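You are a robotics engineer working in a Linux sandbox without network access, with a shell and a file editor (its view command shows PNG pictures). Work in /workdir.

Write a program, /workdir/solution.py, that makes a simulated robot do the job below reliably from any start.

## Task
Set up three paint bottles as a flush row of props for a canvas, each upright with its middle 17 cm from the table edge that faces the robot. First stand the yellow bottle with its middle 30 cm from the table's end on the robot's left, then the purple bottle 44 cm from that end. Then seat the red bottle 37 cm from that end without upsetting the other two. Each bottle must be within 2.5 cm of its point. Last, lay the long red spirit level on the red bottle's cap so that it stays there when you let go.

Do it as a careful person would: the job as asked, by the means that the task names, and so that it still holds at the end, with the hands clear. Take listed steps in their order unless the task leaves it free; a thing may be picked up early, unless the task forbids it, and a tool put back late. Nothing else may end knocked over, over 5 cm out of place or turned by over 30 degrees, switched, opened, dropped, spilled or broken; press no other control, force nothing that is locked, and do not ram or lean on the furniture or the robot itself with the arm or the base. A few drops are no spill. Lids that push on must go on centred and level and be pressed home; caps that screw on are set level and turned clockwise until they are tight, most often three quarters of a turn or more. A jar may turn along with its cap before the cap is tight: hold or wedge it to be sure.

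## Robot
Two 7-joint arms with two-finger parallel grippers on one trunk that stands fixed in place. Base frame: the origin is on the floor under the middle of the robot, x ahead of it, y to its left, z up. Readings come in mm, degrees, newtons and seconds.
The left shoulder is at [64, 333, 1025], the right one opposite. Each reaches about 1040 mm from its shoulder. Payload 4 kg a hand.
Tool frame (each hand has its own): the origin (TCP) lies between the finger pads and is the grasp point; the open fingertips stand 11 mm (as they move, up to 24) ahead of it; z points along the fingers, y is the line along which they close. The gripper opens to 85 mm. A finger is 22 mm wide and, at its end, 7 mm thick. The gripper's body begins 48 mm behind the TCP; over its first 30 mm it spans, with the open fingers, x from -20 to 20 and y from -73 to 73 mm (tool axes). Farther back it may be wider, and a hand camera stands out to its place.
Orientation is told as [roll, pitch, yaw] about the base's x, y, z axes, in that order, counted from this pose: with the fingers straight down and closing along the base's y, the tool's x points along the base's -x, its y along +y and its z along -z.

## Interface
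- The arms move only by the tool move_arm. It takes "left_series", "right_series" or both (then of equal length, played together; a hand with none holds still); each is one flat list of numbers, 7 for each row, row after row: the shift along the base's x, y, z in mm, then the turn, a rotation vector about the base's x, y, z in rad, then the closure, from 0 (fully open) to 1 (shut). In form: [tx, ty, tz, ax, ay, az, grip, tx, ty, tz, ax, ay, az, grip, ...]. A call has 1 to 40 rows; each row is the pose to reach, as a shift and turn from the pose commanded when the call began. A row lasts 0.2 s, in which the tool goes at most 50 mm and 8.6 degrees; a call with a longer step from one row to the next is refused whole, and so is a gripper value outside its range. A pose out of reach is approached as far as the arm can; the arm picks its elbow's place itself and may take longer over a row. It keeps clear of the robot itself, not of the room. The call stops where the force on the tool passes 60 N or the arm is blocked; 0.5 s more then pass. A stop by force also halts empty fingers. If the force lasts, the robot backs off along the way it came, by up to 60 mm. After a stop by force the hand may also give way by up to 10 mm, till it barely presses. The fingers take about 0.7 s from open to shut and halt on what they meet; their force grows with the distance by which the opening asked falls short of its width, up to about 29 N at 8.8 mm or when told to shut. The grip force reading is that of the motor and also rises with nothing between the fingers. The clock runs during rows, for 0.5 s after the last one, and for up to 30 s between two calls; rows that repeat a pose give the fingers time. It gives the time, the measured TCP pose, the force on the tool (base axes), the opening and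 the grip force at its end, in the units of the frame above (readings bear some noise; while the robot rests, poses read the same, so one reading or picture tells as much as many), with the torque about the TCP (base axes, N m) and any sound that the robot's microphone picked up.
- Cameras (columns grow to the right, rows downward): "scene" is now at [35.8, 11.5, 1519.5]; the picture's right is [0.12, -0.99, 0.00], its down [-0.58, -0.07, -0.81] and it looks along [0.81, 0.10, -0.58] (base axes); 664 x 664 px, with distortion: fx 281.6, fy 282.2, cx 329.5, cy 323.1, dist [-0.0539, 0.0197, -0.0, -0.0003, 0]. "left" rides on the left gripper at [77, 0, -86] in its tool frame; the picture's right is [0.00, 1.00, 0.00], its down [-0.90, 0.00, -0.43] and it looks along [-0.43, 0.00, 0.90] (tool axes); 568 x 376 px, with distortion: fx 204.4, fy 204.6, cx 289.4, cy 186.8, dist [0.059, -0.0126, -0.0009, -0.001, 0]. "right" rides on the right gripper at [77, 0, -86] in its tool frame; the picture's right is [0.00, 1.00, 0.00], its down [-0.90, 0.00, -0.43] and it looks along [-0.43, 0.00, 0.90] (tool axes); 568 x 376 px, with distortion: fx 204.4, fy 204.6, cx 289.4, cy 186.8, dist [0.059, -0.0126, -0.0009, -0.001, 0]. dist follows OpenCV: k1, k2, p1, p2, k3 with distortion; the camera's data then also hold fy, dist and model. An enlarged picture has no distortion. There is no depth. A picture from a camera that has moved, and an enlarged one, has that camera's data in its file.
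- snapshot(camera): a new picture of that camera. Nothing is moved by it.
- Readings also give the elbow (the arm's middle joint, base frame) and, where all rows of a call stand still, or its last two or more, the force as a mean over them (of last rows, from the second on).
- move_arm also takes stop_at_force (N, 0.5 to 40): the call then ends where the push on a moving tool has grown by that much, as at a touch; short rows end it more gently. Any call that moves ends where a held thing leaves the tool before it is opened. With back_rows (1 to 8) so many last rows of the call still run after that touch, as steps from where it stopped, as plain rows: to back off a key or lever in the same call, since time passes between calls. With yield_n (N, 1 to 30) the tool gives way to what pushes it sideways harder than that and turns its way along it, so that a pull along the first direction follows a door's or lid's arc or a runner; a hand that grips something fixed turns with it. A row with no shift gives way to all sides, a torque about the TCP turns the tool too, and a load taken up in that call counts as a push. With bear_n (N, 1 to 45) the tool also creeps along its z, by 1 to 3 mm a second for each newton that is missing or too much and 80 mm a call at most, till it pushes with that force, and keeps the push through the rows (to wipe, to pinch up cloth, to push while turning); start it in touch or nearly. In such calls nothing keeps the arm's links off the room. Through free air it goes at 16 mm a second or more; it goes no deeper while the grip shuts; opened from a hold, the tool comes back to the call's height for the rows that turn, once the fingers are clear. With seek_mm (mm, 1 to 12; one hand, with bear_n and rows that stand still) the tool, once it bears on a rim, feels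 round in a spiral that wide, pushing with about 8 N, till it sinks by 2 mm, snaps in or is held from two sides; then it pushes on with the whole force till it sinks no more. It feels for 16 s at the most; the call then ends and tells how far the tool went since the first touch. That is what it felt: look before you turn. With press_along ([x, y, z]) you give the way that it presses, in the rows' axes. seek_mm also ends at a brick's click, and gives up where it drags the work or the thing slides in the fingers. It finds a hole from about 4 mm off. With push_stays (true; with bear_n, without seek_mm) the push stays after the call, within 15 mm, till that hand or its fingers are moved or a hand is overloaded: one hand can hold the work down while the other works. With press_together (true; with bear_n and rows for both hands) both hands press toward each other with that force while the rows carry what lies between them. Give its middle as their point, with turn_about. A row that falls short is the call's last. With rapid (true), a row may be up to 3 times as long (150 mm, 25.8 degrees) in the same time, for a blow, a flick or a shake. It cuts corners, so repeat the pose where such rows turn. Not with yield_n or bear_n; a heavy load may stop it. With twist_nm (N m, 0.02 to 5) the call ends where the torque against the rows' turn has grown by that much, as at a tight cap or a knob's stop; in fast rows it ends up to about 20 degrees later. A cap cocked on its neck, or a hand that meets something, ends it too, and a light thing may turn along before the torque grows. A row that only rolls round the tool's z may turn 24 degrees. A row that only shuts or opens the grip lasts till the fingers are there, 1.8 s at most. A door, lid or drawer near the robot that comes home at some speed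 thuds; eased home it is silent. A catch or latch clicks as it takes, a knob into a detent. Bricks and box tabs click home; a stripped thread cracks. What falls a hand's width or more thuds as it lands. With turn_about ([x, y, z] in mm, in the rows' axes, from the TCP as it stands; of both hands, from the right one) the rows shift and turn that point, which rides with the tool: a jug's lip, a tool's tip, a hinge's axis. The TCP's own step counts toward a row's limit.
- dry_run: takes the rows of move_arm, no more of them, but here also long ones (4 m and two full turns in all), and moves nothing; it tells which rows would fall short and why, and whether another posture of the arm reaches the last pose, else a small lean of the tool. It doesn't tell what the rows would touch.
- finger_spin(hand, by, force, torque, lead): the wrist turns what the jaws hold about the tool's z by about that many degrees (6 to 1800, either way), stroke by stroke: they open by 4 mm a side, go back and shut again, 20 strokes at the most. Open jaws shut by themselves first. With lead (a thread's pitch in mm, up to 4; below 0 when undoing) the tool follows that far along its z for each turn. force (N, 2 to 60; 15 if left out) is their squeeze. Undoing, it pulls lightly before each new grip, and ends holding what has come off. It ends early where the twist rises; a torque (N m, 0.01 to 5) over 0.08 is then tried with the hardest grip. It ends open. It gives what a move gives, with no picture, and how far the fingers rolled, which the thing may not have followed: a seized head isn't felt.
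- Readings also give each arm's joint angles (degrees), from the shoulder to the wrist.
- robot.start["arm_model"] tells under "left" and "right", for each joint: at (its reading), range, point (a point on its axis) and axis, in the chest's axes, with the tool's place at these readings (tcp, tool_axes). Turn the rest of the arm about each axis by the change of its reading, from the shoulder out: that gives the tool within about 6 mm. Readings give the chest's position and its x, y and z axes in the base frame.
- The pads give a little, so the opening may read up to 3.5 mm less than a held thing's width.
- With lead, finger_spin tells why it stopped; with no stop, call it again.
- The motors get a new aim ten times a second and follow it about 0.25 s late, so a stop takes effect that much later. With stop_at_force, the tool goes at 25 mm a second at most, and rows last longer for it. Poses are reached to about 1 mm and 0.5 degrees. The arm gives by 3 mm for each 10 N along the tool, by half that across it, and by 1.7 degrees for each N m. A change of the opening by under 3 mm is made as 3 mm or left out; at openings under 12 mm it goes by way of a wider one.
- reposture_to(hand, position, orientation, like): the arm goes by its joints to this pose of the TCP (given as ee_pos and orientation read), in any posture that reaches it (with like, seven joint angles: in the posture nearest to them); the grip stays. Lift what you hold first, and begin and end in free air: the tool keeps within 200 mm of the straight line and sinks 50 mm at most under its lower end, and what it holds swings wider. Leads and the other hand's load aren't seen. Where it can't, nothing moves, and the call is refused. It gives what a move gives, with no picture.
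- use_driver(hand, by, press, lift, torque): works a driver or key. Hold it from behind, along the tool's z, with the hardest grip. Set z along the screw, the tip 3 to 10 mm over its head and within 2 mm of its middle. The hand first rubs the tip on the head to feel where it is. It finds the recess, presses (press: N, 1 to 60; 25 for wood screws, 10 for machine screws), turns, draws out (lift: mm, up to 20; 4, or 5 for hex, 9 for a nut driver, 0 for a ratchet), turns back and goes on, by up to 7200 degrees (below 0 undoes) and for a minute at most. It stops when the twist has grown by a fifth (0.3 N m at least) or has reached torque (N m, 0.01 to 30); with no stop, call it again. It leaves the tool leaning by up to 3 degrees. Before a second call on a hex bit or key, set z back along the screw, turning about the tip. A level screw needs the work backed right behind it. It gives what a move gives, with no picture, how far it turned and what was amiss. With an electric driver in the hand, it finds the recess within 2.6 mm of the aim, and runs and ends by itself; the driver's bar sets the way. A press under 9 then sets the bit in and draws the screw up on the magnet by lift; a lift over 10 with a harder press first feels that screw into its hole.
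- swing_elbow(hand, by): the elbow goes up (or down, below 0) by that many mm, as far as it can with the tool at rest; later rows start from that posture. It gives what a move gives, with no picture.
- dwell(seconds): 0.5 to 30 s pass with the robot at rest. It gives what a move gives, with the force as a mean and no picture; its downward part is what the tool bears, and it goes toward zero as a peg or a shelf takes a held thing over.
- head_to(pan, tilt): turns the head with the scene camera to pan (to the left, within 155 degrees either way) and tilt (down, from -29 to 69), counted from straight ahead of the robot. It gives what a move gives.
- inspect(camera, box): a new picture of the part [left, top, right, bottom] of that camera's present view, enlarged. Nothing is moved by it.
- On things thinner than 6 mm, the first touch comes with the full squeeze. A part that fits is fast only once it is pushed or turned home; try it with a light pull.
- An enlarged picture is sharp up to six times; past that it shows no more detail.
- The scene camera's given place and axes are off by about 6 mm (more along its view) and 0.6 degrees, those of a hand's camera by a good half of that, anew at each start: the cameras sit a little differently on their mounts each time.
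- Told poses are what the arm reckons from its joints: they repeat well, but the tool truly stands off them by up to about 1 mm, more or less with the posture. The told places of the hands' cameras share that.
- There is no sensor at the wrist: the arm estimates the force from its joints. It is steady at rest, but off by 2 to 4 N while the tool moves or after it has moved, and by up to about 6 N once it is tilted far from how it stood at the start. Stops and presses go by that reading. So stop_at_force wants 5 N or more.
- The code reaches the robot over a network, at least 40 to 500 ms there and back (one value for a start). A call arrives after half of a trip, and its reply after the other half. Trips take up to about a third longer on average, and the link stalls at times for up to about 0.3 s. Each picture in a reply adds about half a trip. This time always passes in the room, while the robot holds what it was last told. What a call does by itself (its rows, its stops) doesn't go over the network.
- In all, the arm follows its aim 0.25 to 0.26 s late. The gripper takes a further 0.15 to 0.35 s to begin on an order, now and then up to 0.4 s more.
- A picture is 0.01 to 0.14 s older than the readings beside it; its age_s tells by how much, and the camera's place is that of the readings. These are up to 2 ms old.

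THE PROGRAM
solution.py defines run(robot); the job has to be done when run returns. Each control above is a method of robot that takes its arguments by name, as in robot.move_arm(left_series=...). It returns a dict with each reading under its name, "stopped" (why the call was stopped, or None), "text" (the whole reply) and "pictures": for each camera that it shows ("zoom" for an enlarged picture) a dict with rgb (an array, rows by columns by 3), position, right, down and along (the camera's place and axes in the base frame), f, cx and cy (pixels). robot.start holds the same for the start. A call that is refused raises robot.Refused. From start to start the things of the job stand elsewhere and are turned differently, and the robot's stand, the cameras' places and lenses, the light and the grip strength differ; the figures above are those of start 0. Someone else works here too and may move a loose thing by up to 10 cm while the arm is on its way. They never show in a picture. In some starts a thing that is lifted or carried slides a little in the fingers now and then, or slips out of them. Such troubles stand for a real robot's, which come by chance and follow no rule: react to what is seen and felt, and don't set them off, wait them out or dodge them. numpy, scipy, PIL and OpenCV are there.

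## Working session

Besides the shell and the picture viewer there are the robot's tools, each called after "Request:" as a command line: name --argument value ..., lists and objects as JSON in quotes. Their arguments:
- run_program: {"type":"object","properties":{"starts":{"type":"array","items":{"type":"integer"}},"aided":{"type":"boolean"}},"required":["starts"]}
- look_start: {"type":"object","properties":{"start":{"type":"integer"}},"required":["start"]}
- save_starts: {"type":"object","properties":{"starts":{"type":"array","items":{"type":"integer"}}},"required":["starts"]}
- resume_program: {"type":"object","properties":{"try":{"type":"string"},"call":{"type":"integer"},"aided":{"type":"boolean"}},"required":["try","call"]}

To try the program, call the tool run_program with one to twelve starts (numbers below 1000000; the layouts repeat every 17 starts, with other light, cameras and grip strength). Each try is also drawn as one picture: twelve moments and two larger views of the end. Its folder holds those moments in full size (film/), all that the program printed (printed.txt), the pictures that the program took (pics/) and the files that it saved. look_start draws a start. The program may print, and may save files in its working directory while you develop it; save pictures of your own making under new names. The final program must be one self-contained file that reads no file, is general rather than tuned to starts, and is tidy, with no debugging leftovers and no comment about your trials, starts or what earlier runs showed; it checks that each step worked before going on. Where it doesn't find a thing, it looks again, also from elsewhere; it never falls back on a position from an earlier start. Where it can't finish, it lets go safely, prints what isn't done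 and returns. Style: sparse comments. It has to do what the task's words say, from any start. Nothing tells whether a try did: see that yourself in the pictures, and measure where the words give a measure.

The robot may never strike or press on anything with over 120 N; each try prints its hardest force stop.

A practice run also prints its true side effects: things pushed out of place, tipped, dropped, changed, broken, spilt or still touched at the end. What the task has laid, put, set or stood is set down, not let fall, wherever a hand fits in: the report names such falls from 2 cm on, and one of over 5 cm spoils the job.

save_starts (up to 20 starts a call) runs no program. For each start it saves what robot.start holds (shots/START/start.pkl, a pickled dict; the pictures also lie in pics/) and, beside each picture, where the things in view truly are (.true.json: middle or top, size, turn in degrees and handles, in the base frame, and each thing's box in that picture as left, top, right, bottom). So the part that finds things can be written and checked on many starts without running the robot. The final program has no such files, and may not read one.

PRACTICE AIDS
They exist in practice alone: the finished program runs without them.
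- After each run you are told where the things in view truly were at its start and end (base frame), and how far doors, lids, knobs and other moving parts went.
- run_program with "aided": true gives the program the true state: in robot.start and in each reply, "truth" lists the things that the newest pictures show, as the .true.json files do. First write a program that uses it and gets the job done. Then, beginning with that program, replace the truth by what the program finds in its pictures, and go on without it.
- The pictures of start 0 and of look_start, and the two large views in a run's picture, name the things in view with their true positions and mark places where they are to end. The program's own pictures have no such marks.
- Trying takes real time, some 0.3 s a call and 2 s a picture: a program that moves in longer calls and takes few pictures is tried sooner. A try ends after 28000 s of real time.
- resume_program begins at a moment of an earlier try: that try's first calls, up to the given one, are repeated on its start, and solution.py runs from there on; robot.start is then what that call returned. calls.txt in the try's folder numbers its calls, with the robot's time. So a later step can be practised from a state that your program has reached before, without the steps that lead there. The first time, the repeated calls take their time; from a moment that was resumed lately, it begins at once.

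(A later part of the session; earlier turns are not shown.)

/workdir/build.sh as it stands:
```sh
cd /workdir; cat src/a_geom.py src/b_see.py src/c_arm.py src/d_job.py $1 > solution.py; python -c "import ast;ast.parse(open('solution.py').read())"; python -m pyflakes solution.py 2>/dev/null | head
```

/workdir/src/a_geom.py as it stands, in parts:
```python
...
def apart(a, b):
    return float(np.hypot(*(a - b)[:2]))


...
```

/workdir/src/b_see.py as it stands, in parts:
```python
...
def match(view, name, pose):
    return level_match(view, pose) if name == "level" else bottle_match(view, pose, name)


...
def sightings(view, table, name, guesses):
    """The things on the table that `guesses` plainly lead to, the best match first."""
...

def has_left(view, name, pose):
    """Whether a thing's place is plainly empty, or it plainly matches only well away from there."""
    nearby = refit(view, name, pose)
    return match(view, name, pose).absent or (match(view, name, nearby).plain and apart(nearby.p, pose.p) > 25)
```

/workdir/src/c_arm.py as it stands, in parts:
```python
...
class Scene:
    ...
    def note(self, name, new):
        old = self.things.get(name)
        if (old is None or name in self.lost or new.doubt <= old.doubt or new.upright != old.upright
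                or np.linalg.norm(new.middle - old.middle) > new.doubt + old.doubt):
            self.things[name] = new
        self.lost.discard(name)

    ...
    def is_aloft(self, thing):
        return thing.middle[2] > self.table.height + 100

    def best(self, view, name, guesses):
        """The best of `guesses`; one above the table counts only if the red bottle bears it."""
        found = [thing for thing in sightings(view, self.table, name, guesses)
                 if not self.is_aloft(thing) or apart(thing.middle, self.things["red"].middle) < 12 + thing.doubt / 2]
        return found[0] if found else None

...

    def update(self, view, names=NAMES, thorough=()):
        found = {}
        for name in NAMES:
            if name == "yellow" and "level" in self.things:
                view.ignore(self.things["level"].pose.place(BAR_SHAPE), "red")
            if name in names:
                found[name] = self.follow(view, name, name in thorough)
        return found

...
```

```bash
cd /workdir && python - <<'EOF'
def between(path, a, b, new):
    s=open(path).read(); i=s.index(a); j=s.index(b,i) if b else len(s); open(path,'w').write(s[:i]+new+s[j:])
between('src/c_arm.py','    def best(','    def update(','''    def is_borne(self, thing):
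        return not self.is_aloft(thing) or apart(thing.middle, self.things["red"].middle) < 15 + thing.doubt / 2

    def follow(self, view, name, thorough):
        """Find a thing in `view` and return it. Only a thorough search also tries it as fallen over."""
        old, found = self.things.get(name), []
        on_cap = [old] if name == "level" and old and self.is_aloft(old) else []
        if name not in self.lost:
            found, hidden = sightings(view, self.table, name, [old.pose]), self.hidden(view, name)
            gone = not self.is_borne(found[0]) if found else match(view, name, old.pose).absent
            if gone and not hidden:
                self.lost.add(name)
            elif hidden or on_cap:
                thorough = False
        if thorough or name in self.lost:
            guesses = [thing.pose for thing in found or on_cap] + self.guesses(view, name, thorough)
            found = sightings(view, self.table, name, guesses)
        new = next(filter(self.is_borne, found), None)
        if new:
            self.note(name, new)
        return new

''')
s=open('src/b_see.py').read(); open('src/b_see.py','w').write(s[:s.index('\n\ndef has_left')])
EOF
tail -4 src/b_see.py; sh build.sh src/z_dev.py; export OMP_NUM_THREADS=1 OPENBLAS_NUM_THREADS=1; (python fake.py fall 4 v > fall.txt 2>&1; python fake.py any 8 > any.txt 2>&1) &
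sleep 420; cut -c1-330 fall.txt; cat any.txt | cut -c1-400
```

```text
        thing, fit = (Level if name == "level" else Bottle)(pose, view.doubt(pose.p)), match(view, name, pose)
        if fit.plain and fit.score > 0 and min(table.coordinates(thing.middle)) > -10:
            found.append((fit.score * (1.0 if thing.upright else 0.87), thing))
    return [thing for _, thing in sorted(found, key=lambda entry: -entry[0])]
('fall', 0, 0) [('level', 3, [588.0, 147.0], 60, np.False_)] False ['hit'] -14.0 [['yl', 60, 44, -5, 45], ['pr', 60, 44, 21, 45], ['rr', 60, 36, 21, 85], ['lr', 27, 62, 60, 171], ['lr', 27, 62, 60, 171], ['lr', 27, 62, 60, 171], ['lr', 27, 62, 60, 171], ['lr', 27, 62, 60, 171]] ["Trouble: the level doesn't come to rest as it sho
('fall', 1, 0) [('purple', 1, [728.0, -74.0], -18, np.False_)] True [] 3.5 [['yl', 60, 44, -6, 45], ['pr', 36, 72, -18, 45], ['pr', 36, 60, -90, 70], ['pr', 60, 44, 19, 45], ['rr', 76, 44, 21, 70], ['ll', 35, 62, -87, 171]] [] 8.5 2
('fall', 2, 0) [('level', 3, [589.0, 49.0], -76, np.False_)] False ['hit'] -14.0 [['yl', 60, 44, -10, 45], ['pr', 60, 44, 9, 45], ['rr', 76, 44, 24, 70], ['ll', 27, 62, -76, 171], ['ll', 27, 62, -76, 171], ['ll', 27, 62, -76, 171], ['ll', 27, 62, -76, 171], ['ll', 27, 62, -76, 171]] ["Trouble: the level doesn't come to rest as i
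('fall', 3, 0) [('level', 3, [581.0, 89.0], -85, np.True_)] True [] 3.5 [['yl', 60, 44, -12, 45], ['pr', 60, 44, 9, 45], ['rr', 76, 44, 23, 70], ['ll', 35, 62, -85, 171]] [] 7.8 0
('fall', 4, 0) [('red', 2, [759.0, -1.0], -176, np.False_)] False [] 3.6 [['yl', 60, 44, -9, 70], ['pr', 60, 44, 14, 45]] ["Trouble: the fallen red bottle can't be taken"] 6.5 0
('fall', 5, 0) [('red', 2, [782.0, -52.0], -69, np.False_)] True [] 3.5 [['yl', 60, 44, -6, 45], ['pr', 60, 44, 23, 45], ['rl', 36, 45, -69, 70], ['rl', 36, 75, -90, 70], ['rl', 76, 44, -4, 70], ['ll', 35, 62, -90, 171]] [] 9.7 2
('fall', 6, 0) [('purple', 1, [603.0, -106.0], 124, np.False_)] True [] 3.5 [['yl', 60, 44, -6, 45], ['pl', 36, 60, 124, 70], ['pr', 60, 44, 22, 45], ['rr', 60, 32, 24, 85], ['ll', 35, 62, -78, 171]] [] 4.3 1
('fall', 7, 0) [('level', 3, [512.0, 29.0], -95, np.True_)] True [] 3.5 [['yl', 60, 44, -9, 45], ['pr', 60, 44, 12, 45], ['rr', 76, 44, 31, 70], ['lr', 35, 62, 85, 171]] [] 5.7 0
('fall', 8, 0) [('red', 2, [837.0, -7.0], -5, np.False_)] True [] 3.3 [['yl', 60, 44, -9, 45], ['pr', 60, 44, 8, 45], ['rl', 36, 45, -5, 145], ['rr', 36, 55, -60, 71], ['rr', 76, 44, 8, 70], ['ll', 35, 62, -87, 171]] [] 4.7 2
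('fall', 9, 0) [('purple', 1, [675.0, -53.0], 103, np.False_)] True [] 3.3 [['yl', 60, 44, -9, 45], ['pl', 36, 55, 103, 71], ['rl', 68, 32, -19, 70], ['lr', 35, 62, 81, 171]] [] 2.7 1
('fall', 10, 0) [('level', 3, [545.0, 25.0], 67, np.False_)] False ['hit'] -14.0 [['yl', 60, 44, -10, 45], ['pr', 60, 44, 7, 45], ['rr', 76, 44, 20, 70], ['lr', 27, 62, 67, 171], ['lr', 27, 62, 67, 171], ['lr', 27, 62, 67, 171], ['lr', 27, 62, 67, 171], ['lr', 27, 62, 67, 171]] ["Trouble: the level doesn't come to rest as it sho
('fall', 11, 0) [('yellow', 0, [632.0, 167.0], 180, np.False_)] True [] 3.5 [['yl', 36, 60, 180, 70], ['yl', 60, 44, -13, 45], ['pr', 60, 44, 12, 45], ['rr', 76, 44, 19, 70], ['lr', 35, 62, 95, 171]] [] 4.6 1
('fall', 12, 0) [('red', 2, [886.0, -115.0], -19, np.False_)] True [] 3.5 [['yl', 60, 44, -2, 45], ['pr', 60, 44, 9, 45], ['rr', 36, 45, -19, 70], ['rr', 36, 67, 60, 71], ['rr', 76, 44, 4, 70], ['lr', 35, 62, 81, 171]] [] 6.6 2
('fall', 13, 0) [('level', 3, [549.0, -33.0], -95, np.True_)] True [] 3.5 [['ll', 35, 62, -90, 15], ['yl', 60, 44, -10, 45], ['pr', 60, 44, 17, 45], ['rr', 60, 36, 25, 85], ['lr', 35, 62, 85, 171]] [] 5.0 0
('fall', 14, 0) [('yellow', 0, [587.0, 79.0], -129, np.False_)] True [] 3.5 [['yl', 36, 75, -129, 70], ['yl', 60, 44, -20, 45], ['pr', 60, 44, 17, 45], ['rr', 76, 44, 35, 70], ['lr', 35, 62, 87, 171]] [] 8.0 3
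('fall', 15, 0) [('level', 3, [503.0, -93.0], 103, np.True_)] True [] 3.5 [['yl', 60, 44, -21, 45], ['pr', 60, 44, 21, 45], ['rl', 76, 44, -1, 70], ['ll', 35, 62, -77, 171]] [] 12.3 0
('fall', 16, 0) [('red', 2, [805.0, 6.0], 155, np.False_)] False [] 3.5 [['ll', 35, 62, -90, 15], ['yl', 60, 44, -10, 45], ['pr', 60, 44, 4, 45]] ["Trouble: the fallen red bottle can't be taken"] 4.4 0
('fall', 0, 1) [('level', 3, [576.0, 186.0], 105, np.False_)] False ['hit'] -14.0 [['yl', 60, 44, -5, 45], ['pr', 60, 44, 21, 45], ['rr', 60, 36, 21, 85], ['ll', 27, 62, -75, 171], ['ll', 27, 62, -75, 171], ['ll', 27, 62, -75, 171], ['ll', 27, 62, -75, 171], ['ll', 27, 62, -75, 171]] ["Trouble: the level doesn't come to rest as 
('fall', 1, 1) [('purple', 1, [661.0, 20.0], 106, np.False_)] True [] 3.5 [['yl', 60, 44, -6, 45], ['pl', 36, 60, 106, 70], ['rl', 76, 44, -23, 70], ['ll', 35, 62, -87, 171]] [] 4.4 1
('fall', 2, 1) [('purple', 1, [653.0, -181.0], -113, np.False_)] True [] 3.5 [['yl', 60, 44, -10, 45], ['pr', 36, 60, -113, 70], ['pr', 60, 44, 15, 45], ['rr', 76, 44, 24, 70], ['ll', 35, 62, -90, 171]] [] 7.2 1
('fall', 3, 1) [('red', 2, [758.0, 47.0], 81, np.False_)] False [] 3.6 [['yl', 60, 44, -12, 45], ['pr', 60, 44, 9, 45]] ["Trouble: the fallen red bottle can't be taken"] 5.8 0
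('fall', 4, 1) [('red', 2, [835.0, -37.0], -111, np.False_)] False [] 3.6 [['yl', 60, 44, -9, 70], ['pr', 60, 44, 14, 45]] ["Trouble: the fallen red bottle can't be taken"] 6.1 0
('fall', 5, 1) [('purple', 1, [652.0, -78.0], -3, np.False_)] True [] 3.5 [['yl', 60, 44, -6, 45], ['pr', 36, 72, -3, 45], ['pr', 36, 60, -90, 70], ['pr', 60, 44, 20, 45], ['rr', 76, 44, 38, 70], ['ll', 35, 62, -90, 171]] [] 14.9 2
('fall', 6, 1) [('red', 2, [806.0, 46.0], 15, np.False_)] True [] 3.5 [['yl', 60, 44, -6, 45], ['pr', 60, 44, 12, 45], ['rl', 36, 60, 15, 70], ['rr', 36, 60, -90, 70], ['rr', 76, 44, 15, 70], ['ll', 35, 62, -78, 171]] [] 5.3 2
('fall', 7, 1) [('yellow', 0, [615.0, 204.0], 177, np.False_)] True [] 3.5 [['yl', 36, 60, 177, 70], ['yl', 60, 44, -11, 45], ['pr', 60, 44, 12, 45], ['rr', 76, 44, 31, 70], ['lr', 35, 62, 89, 171]] [] 5.7 1
('fall', 8, 1) [('yellow', 0, [709.0, 151.0], -132, np.False_)] False ['reach'] 1.6 [['yl', 36, 60, -132, 70], ['yl', 36, 60, -132, 71], ['yl', 36, 60, -132, 71], ['yl', 36, 60, -132, 71], ['yl', 36, 60, -132, 71], ['yl', 36, 60, -132, 70], ['yl', 36, 60, -132, 70], ['yl', 36, 60, -132, 70]] ["Trouble: the arm can't reach a pose
('fall', 9, 1) [('red', 2, [947.0, -55.0], -57, np.False_)] False [] 3.6 [['yl', 60, 44, -9, 45], ['pr', 60, 44, 12, 45]] ["Trouble: the fallen red bottle can't be taken"] 1.6 0
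('fall', 10, 1) [('red', 2, [716.0, -24.0], -176, np.False_)] False [] 3.6 [['yl', 60, 44, -10, 45], ['pr', 60, 44, 7, 45]] ["Trouble: the fallen red bottle can't be taken"] 3.5 0
('fall', 11, 1) [('purple', 1, [710.0, -99.0], 61, np.False_)] True [] 3.5 [['yl', 60, 44, -14, 45], ['pr', 36, 72, 61, 45], ['pl', 36, 67, 90, 71], ['pr', 60, 44, 10, 45], ['rr', 76, 44, 19, 70], ['lr', 35, 62, 95, 171]] [] 5.9 2
('fall', 12, 1) [('yellow', 0, [748.0, 78.0], -56, np.False_)] True [] 3.3 [['yl', 36, 60, -56, 45], ['yl', 36, 55, -90, 71], ['yl', 60, 44, -12, 45], ['pr', 60, 44, 9, 45], ['rr', 76, 44, 29, 70], ['lr', 35, 62, 81, 171]] [] 7.5 2
('fall', 13, 1) [('purple', 1, [697.0, -76.0], 54, np.False_)] True [] 3.5 [['ll', 35, 62, -90, 15], ['yl', 60, 44, -10, 45], ['pl', 36, 67, 54, 71], ['pr', 60, 44, 14, 45], ['rr', 60, 36, 25, 85], ['ll', 35, 62, -90, 171]] [] 5.5 1
('fall', 14, 1) [('yellow', 0, [665.0, 186.0], 51, np.False_)] True [] 3.5 [['yl', 36, 67, 51, 71], ['yl', 60, 44, -16, 45], ['pr', 60, 44, 17, 45], ['rr', 76, 44, 35, 70], ['lr', 35, 62, 87, 171]] [] 8.2 1
('fall', 15, 1) [('red', 2, [709.0, 52.0], 0, np.False_)] True [] 3.5 [['yl', 60, 44, -21, 45], ['pr', 60, 44, 21, 45], ['rl', 36, 75, 0, 145], ['rl', 36, 60, 90, 70], ['rl', 76, 44, -4, 70], ['ll', 35, 62, -84, 171]] [] 10.6 2
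('fall', 16, 1) [('yellow', 0, [733.0, 43.0], -44, np.False_)] False [] 99 [] ["Trouble: the fallen yellow bottle can't be taken"] 10.2 0
('fall', 0, 2) [('yellow', 0, [730.0, 222.0], -121, np.False_)] True [] 3.5 [['yl', 36, 60, -121, 70], ['yl', 60, 44, -11, 45], ['pr', 60, 44, 21, 45], ['rr', 60, 36, 21, 85], ['ll', 35, 62, -81, 171]] [] 4.2 1
('fall', 1, 2) [('purple', 1, [636.0, -218.0], -114, np.False_)] True [] 3.3 [['yl', 60, 44, -6, 45], ['pr', 36, 55, -114, 71], ['pr', 60, 44, 12, 45], ['rr', 76, 44, 21, 70], ['ll', 35, 62, -87, 171]] [] 6.9 1
('fall', 2, 2) [('yellow', 0, [661.0, 213.0], 108, np.False_)] True [] 3.5 [['yl', 36, 60, 108, 70], ['yl', 60, 44, -8, 45], ['pr', 60, 44, 9, 45], ['rr', 76, 44, 24, 70], ['ll', 35, 62, -90, 171]] [] 8.1 1
('fall', 3, 2) [('purple', 1, [638.0, -178.0], 124, np.False_)] True [] 3.5 [['yl', 60, 44, -12, 45], ['pl', 36, 60, 124, 70], ['pr', 60, 44, 17, 45], ['rr', 76, 44, 23, 70], ['ll', 35, 62, -76, 171]] [] 8.1 1
('fall', 4, 2) [('red', 2, [866.0, -63.0], -68, np.False_)] True [] 3.3 [['yl', 60, 44, -9, 70], ['pr', 60, 44, 14, 45], ['rl', 36, 42, -68, 100], ['rr', 36, 55, -60, 71], ['rr', 60, 32, 8, 45], ['ll', 35, 62, 0, 171]] [] 6.5 2
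('fall', 5, 2) [('red', 2, [782.0, 93.0], 82, np.False_)] True [] 3.3 [['yl', 60, 44, -6, 45], ['pr', 60, 44, 23, 45], ['rl', 36, 55, 82, 71], ['rl', 60, 36, -86, 85], ['ll', 35, 62, -90, 171]] [] 17.5 1
('fall', 6, 2) [('red', 2, [723.0, 98.0], 140, np.False_)] True [] 3.3 [['yl', 60, 44, -6, 45], ['pr', 60, 44, 12, 45], ['rl', 36, 55, 140, 71], ['rl', 76, 44, -18, 70], ['ll', 35, 62, -78, 171]] [] 4.2 1
('fall', 7, 2) [('yellow', 0, [674.0, 104.0], -68, np.False_)] True [] 3.3 [['yr', 36, 55, -68, 71], ['pr', 60, 44, 12, 45], ['rr', 76, 44, 31, 70], ['lr', 35, 62, 89, 171]] [] 5.0 1
('fall', 8, 2) [('level', 3, [580.0, 8.0], -83, np.False_)] False ['hit'] -14.0 [['yl', 60, 44, -9, 45], ['pr', 60, 44, 8, 45], ['rr', 76, 40, 20, 70], ['ll', 27, 62, -83, 171], ['ll', 27, 62, -83, 171], ['ll', 27, 62, -83, 171], ['ll', 27, 62, -83, 171], ['ll', 27, 62, -83, 171]] ["Trouble: the level doesn't come to rest as it 
('fall', 9, 2) [('red', 2, [905.0, -19.0], -150, np.False_)] False [] 3.6 [['yl', 60, 44, -9, 45], ['pr', 60, 44, 12, 45]] ["Trouble: the fallen red bottle can't be taken"] 1.9 0
('fall', 10, 2) [('purple', 1, [637.0, -220.0], -114, np.False_)] True [] 3.5 [['yl', 60, 44, -10, 45], ['pr', 36, 60, -114, 71], ['pr', 60, 44, 9, 45], ['rr', 76, 44, 20, 70], ['ll', 35, 62, -85, 171]] [] 5.4 1
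('fall', 11, 2) [('yellow', 0, [645.0, 127.0], 136, np.False_)] True [] 3.5 [['yl', 36, 60, 136, 71], ['yl', 60, 44, -20, 45], ['pr', 60, 44, 12, 45], ['rr', 76, 44, 19, 70], ['lr', 35, 62, 95, 171]] [] 5.3 1
('fall', 12, 2) [('yellow', 0, [718.0, 87.0], 62, np.False_)] True [] 3.3 [['yl', 36, 55, 62, 71], ['yl', 60, 44, -17, 45], ['pr', 60, 44, 9, 45], ['rr', 76, 44, 29, 70], ['lr', 35, 62, 81, 171]] [] 8.0 1
('fall', 13, 2) [('yellow', 0, [656.0, 118.0], -106, np.False_)] True [] 3.5 [['yr', 36, 60, -106, 70], ['lr', 35, 62, 90, 15], ['pr', 60, 44, 17, 45], ['rr', 60, 36, 25, 85], ['lr', 35, 62, 90, 171]] [] 5.5 1
('fall', 14, 2) [('yellow', 0, [606.0, 132.0], 152, np.False_)] True [] 3.3 [['yl', 36, 55, 152, 71], ['yl', 60, 44, -16, 45], ['pr', 60, 44, 17, 45], ['rr', 76, 44, 35, 70], ['lr', 35, 62, 87, 171]] [] 8.6 1
('fall', 15, 2) [('level', 3, [497.0, 6.0], 106, np.True_)] True [] 3.5 [['yl', 60, 44, -21, 45], ['pr', 60, 44, 21, 45], ['rl', 76, 44, -1, 70], ['ll', 35, 62, -74, 171]] [] 13.1 0
('fall', 16, 2) [('level', 3, [528.0, -54.0], -82, np.False_)] False ['hit'] -14.0 [['ll', 35, 62, -90, 15], ['yl', 60, 44, -10, 45], ['pr', 60, 44, 4, 45], ['rr', 76, 44, 20, 70], ['ll', 27, 62, -82, 171], ['ll', 27, 62, -82, 171], ['ll', 27, 62, -82, 171], ['ll', 27, 62, -82, 171]] ["Trouble: the level doesn't come to rest as 
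('fall', 0, 3) [('yellow', 0, [691.0, 220.0], -158, np.False_)] True [] 3.5 [['yl', 36, 75, -158, 70], ['yl', 60, 44, -11, 45], ['pr', 60, 44, 21, 45], ['rr', 60, 36, 21, 85], ['ll', 35, 62, -81, 171]] [] 4.2 1
('fall', 1, 3) [('yellow', 0, [710.0, 215.0], 72, np.False_)] True [] 3.3 [['yl', 36, 55, 72, 71], ['yl', 60, 44, -11, 45], ['pr', 60, 44, 15, 45], ['rr', 76, 44, 21, 70], ['ll', 35, 62, -87, 171]] [] 6.3 1
('fall', 2, 3) [('level', 3, [571.0, 44.0], -74, np.True_)] True [] 3.5 [['yl', 60, 44, -10, 45], ['pr', 60, 44, 9, 45], ['rr', 76, 44, 24, 70], ['ll', 35, 62, -74, 171]] [] 7.3 0
('fall', 3, 3) [('purple', 1, [585.0, -159.0], 150, np.False_)] True [] 3.5 [['yl', 60, 44, -12, 45], ['pl', 36, 60, 150, 71], ['pr', 60, 44, 17, 45], ['rr', 76, 44, 23, 70], ['ll', 35, 62, -76, 171]] [] 7.4 1
('fall', 4, 3) [('level', 3, [766.0, 227.0], -27, np.False_)] False ['hit'] -14.0 [['yl', 60, 44, -9, 70], ['pr', 60, 44, 14, 45], ['rr', 76, 44, 23, 70], ['ll', 27, 62, -27, 171], ['ll', 27, 62, -27, 171], ['ll', 27, 62, -27, 171], ['ll', 27, 62, -27, 171], ['ll', 27, 62, -27, 171]] ["Trouble: the level doesn't come to rest as 
('fall', 5, 3) [('purple', 1, [595.0, -130.0], -111, np.False_)] True [] 3.5 [['yl', 60, 44, -6, 45], ['pr', 36, 60, -111, 70], ['pr', 60, 44, 20, 45], ['rr', 76, 44, 38, 70], ['ll', 35, 62, -90, 171]] [] 12.1 1
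('fall', 6, 3) [('level', 3, [581.0, 234.0], -40, np.True_)] True [] 3.5 [['yl', 60, 44, -6, 45], ['pr', 60, 44, 12, 45], ['rr', 60, 32, 24, 85], ['ll', 35, 62, -40, 171]] [] 3.8 0
('fall', 7, 3) [('level', 3, [524.0, 20.0], -84, np.False_)] False ['hit'] -14.0 [['yl', 60, 44, -9, 45], ['pr', 60, 44, 12, 45], ['rr', 76, 44, 31, 70], ['ll', 27, 62, -84, 171], ['ll', 27, 62, -84, 171], ['ll', 27, 62, -84, 171], ['ll', 27, 62, -84, 171], ['ll', 27, 62, -84, 171]] ["Trouble: the level doesn't come to rest as i
('fall', 8, 3) [('red', 2, [767.0, 33.0], 90, np.False_)] False [] 3.6 [['yl', 60, 44, -9, 45], ['pr', 60, 44, 8, 45]] ["Trouble: the fallen red bottle can't be taken"] 4.3 0
('fall', 9, 3) [('red', 2, [931.0, 48.0], 22, np.False_)] False [] 3.6 [['yl', 60, 44, -9, 45], ['pr', 60, 44, 12, 45]] ["Trouble: the fallen red bottle can't be taken"] 1.6 0
('fall', 10, 3) [('yellow', 0, [739.0, 121.0], -15, np.False_)] True [] 3.5 [['yl', 36, 75, -15, 45], ['yr', 36, 60, -90, 70], ['yl', 60, 44, -16, 45], ['pr', 60, 44, 7, 45], ['rr', 76, 44, 20, 70], ['ll', 35, 62, -85, 171]] [] 6.0 2
('fall', 11, 3) [('purple', 1, [719.0, -75.0], 49, np.False_)] True [] 3.5 [['yl', 60, 44, -14, 45], ['pr', 36, 75, 49, 45], ['pl', 36, 67, 90, 71], ['pr', 60, 44, 10, 45], ['rr', 76, 44, 19, 70], ['lr', 35, 62, 95, 171]] [] 6.2 2
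('fall', 12, 3) [('yellow', 0, [655.0, 202.0], 130, np.False_)] True [] 3.5 [['yl', 36, 60, 130, 70], ['yl', 60, 44, -12, 45], ['pr', 60, 44, 9, 45], ['rr', 76, 44, 29, 70], ['lr', 35, 62, 81, 171]] [] 6.8 1
('fall', 13, 3) [('purple', 1, [652.0, -168.0], -140, np.False_)] True [] 3.5 [['ll', 35, 62, -90, 15], ['yl', 60, 44, -10, 45], ['pr', 36, 60, -140, 70], ['pr', 60, 44, 16, 45], ['rr', 60, 36, 25, 85], ['ll', 35, 62, -90, 171]] [] 5.5 1
('fall', 14, 3) [('purple', 1, [602.0, -205.0], -103, np.False_)] True [] 3.5 [['yl', 60, 44, -12, 45], ['pr', 36, 60, -103, 70], ['pr', 60, 44, 9, 45], ['rr', 76, 44, 35, 70], ['lr', 35, 62, 87, 171]] [] 8.4 1
('fall', 15, 3) [('red', 2, [697.0, 16.0], -43, np.False_)] True [] 3.5 [['yl', 60, 44, -21, 45], ['pr', 60, 44, 21, 45], ['rr', 36, 67, -43, 126], ['rl', 76, 44, -18, 70], ['ll', 35, 62, -84, 171]] [] 10.3 1
('fall', 16, 3) [('yellow', 0, [776.0, 193.0], 20, np.False_)] False [] 99 [] ["Trouble: the fallen yellow bottle can't be taken"] 8.8 0
48 of 68
('any', 6, 0) [('purple', 2, [548.0, -83.0], 68, np.True_)] True ['hit'] -9.9 [['yl', 60, 44, -6, 45], ['pr', 60, 44, 12, 45], ['pr', 60, 44, 27, 45], ['rr', 60, 32, 24, 85], ['ll', 35, 62, -78, 171]] [] 5.1 0
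('any', 4, 1) [('red', 3, [636.0, 39.0], 160, np.True_)] True ['hit'] -3.9 [['yl', 60, 44, -9, 70], ['pr', 60, 44, 14, 45], ['rr', 76, 44, 23, 70], ['rr', 60, 32, 33, 45], ['ll', 35, 62, 0, 171]] [] 7.5 0
('any', 7, 2) [('yellow', 1, [573.0, 86.0], -107, np.True_)] True ['hit'] -9.6 [['yl', 60, 44, -9, 45], ['yl', 76, 44, -18, 45], ['pr', 60, 44, 12, 45], ['rr', 76, 44, 31, 70], ['lr', 35, 62, 89, 171]] [] 7.2 0
```

```bash
cd /workdir; ls; ls runs | tail -30; cat build.sh; wc -l src/*; pgrep -af fake.py; cat any.txt | tail -20
```

```text
any.txt
build.sh
devlib.py
ev.py
ev_held.py
ev_lv.py
ev_moves.py
ev_obj.py
ev_plain.py
ev_slip.py
ev_table.py
fake.py
fall.txt
ov.py
pics
runs
shots
solution.py
src
src_009
src_old
start0
stats.py
t1.py
t2.py
t3.py
t4.py
t5.py
v
vis.py
008_start11
008_start12
008_start13
008_start14
008_start16
008_start2
008_start6
009_start17
009_start18
009_start19
009_start20
009_start21
009_start22
009_start23
009_start24
009_start25
009_start26
009_start28
009_start29
010_start0
011_start11
011_start12
011_start19
011_start21
011_start22
011_start26
011_start28
011_start30
011_start31
011_start32
cd /workdir; cat src/a_geom.py src/b_see.py src/c_arm.py src/d_job.py $1 > solution.py; python -c "import ast;ast.parse(open('solution.py').read())"; python -m pyflakes solution.py 2>/dev/null | head
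  289 src/a_geom.py
  298 src/b_see.py
  178 src/c_arm.py
  522 src/d_job.py
   58 src/z_aided.py
   51 src/z_dev.py
   18 src/z_test.py
   14 src/z_trace.py
 1428 total
('any', 6, 0) [('purple', 2, [548.0, -83.0], 68, np.True_)] True ['hit'] -9.9 [['yl', 60, 44, -6, 45], ['pr', 60, 44, 12, 45], ['pr', 60, 44, 27, 45], ['rr', 60, 32, 24, 85], ['ll', 35, 62, -78, 171]] [] 5.1 0
('any', 4, 1) [('red', 3, [636.0, 39.0], 160, np.True_)] True ['hit'] -3.9 [['yl', 60, 44, -9, 70], ['pr', 60, 44, 14, 45], ['rr', 76, 44, 23, 70], ['rr', 60, 32, 33, 45], ['ll', 35, 62, 0, 171]] [] 7.5 0
('any', 7, 2) [('yellow', 1, [573.0, 86.0], -107, np.True_)] True ['hit'] -9.6 [['yl', 60, 44, -9, 45], ['yl', 76, 44, -18, 45], ['pr', 60, 44, 12, 45], ['rr', 76, 44, 31, 70], ['lr', 35, 62, 89, 171]] [] 7.2 0
```

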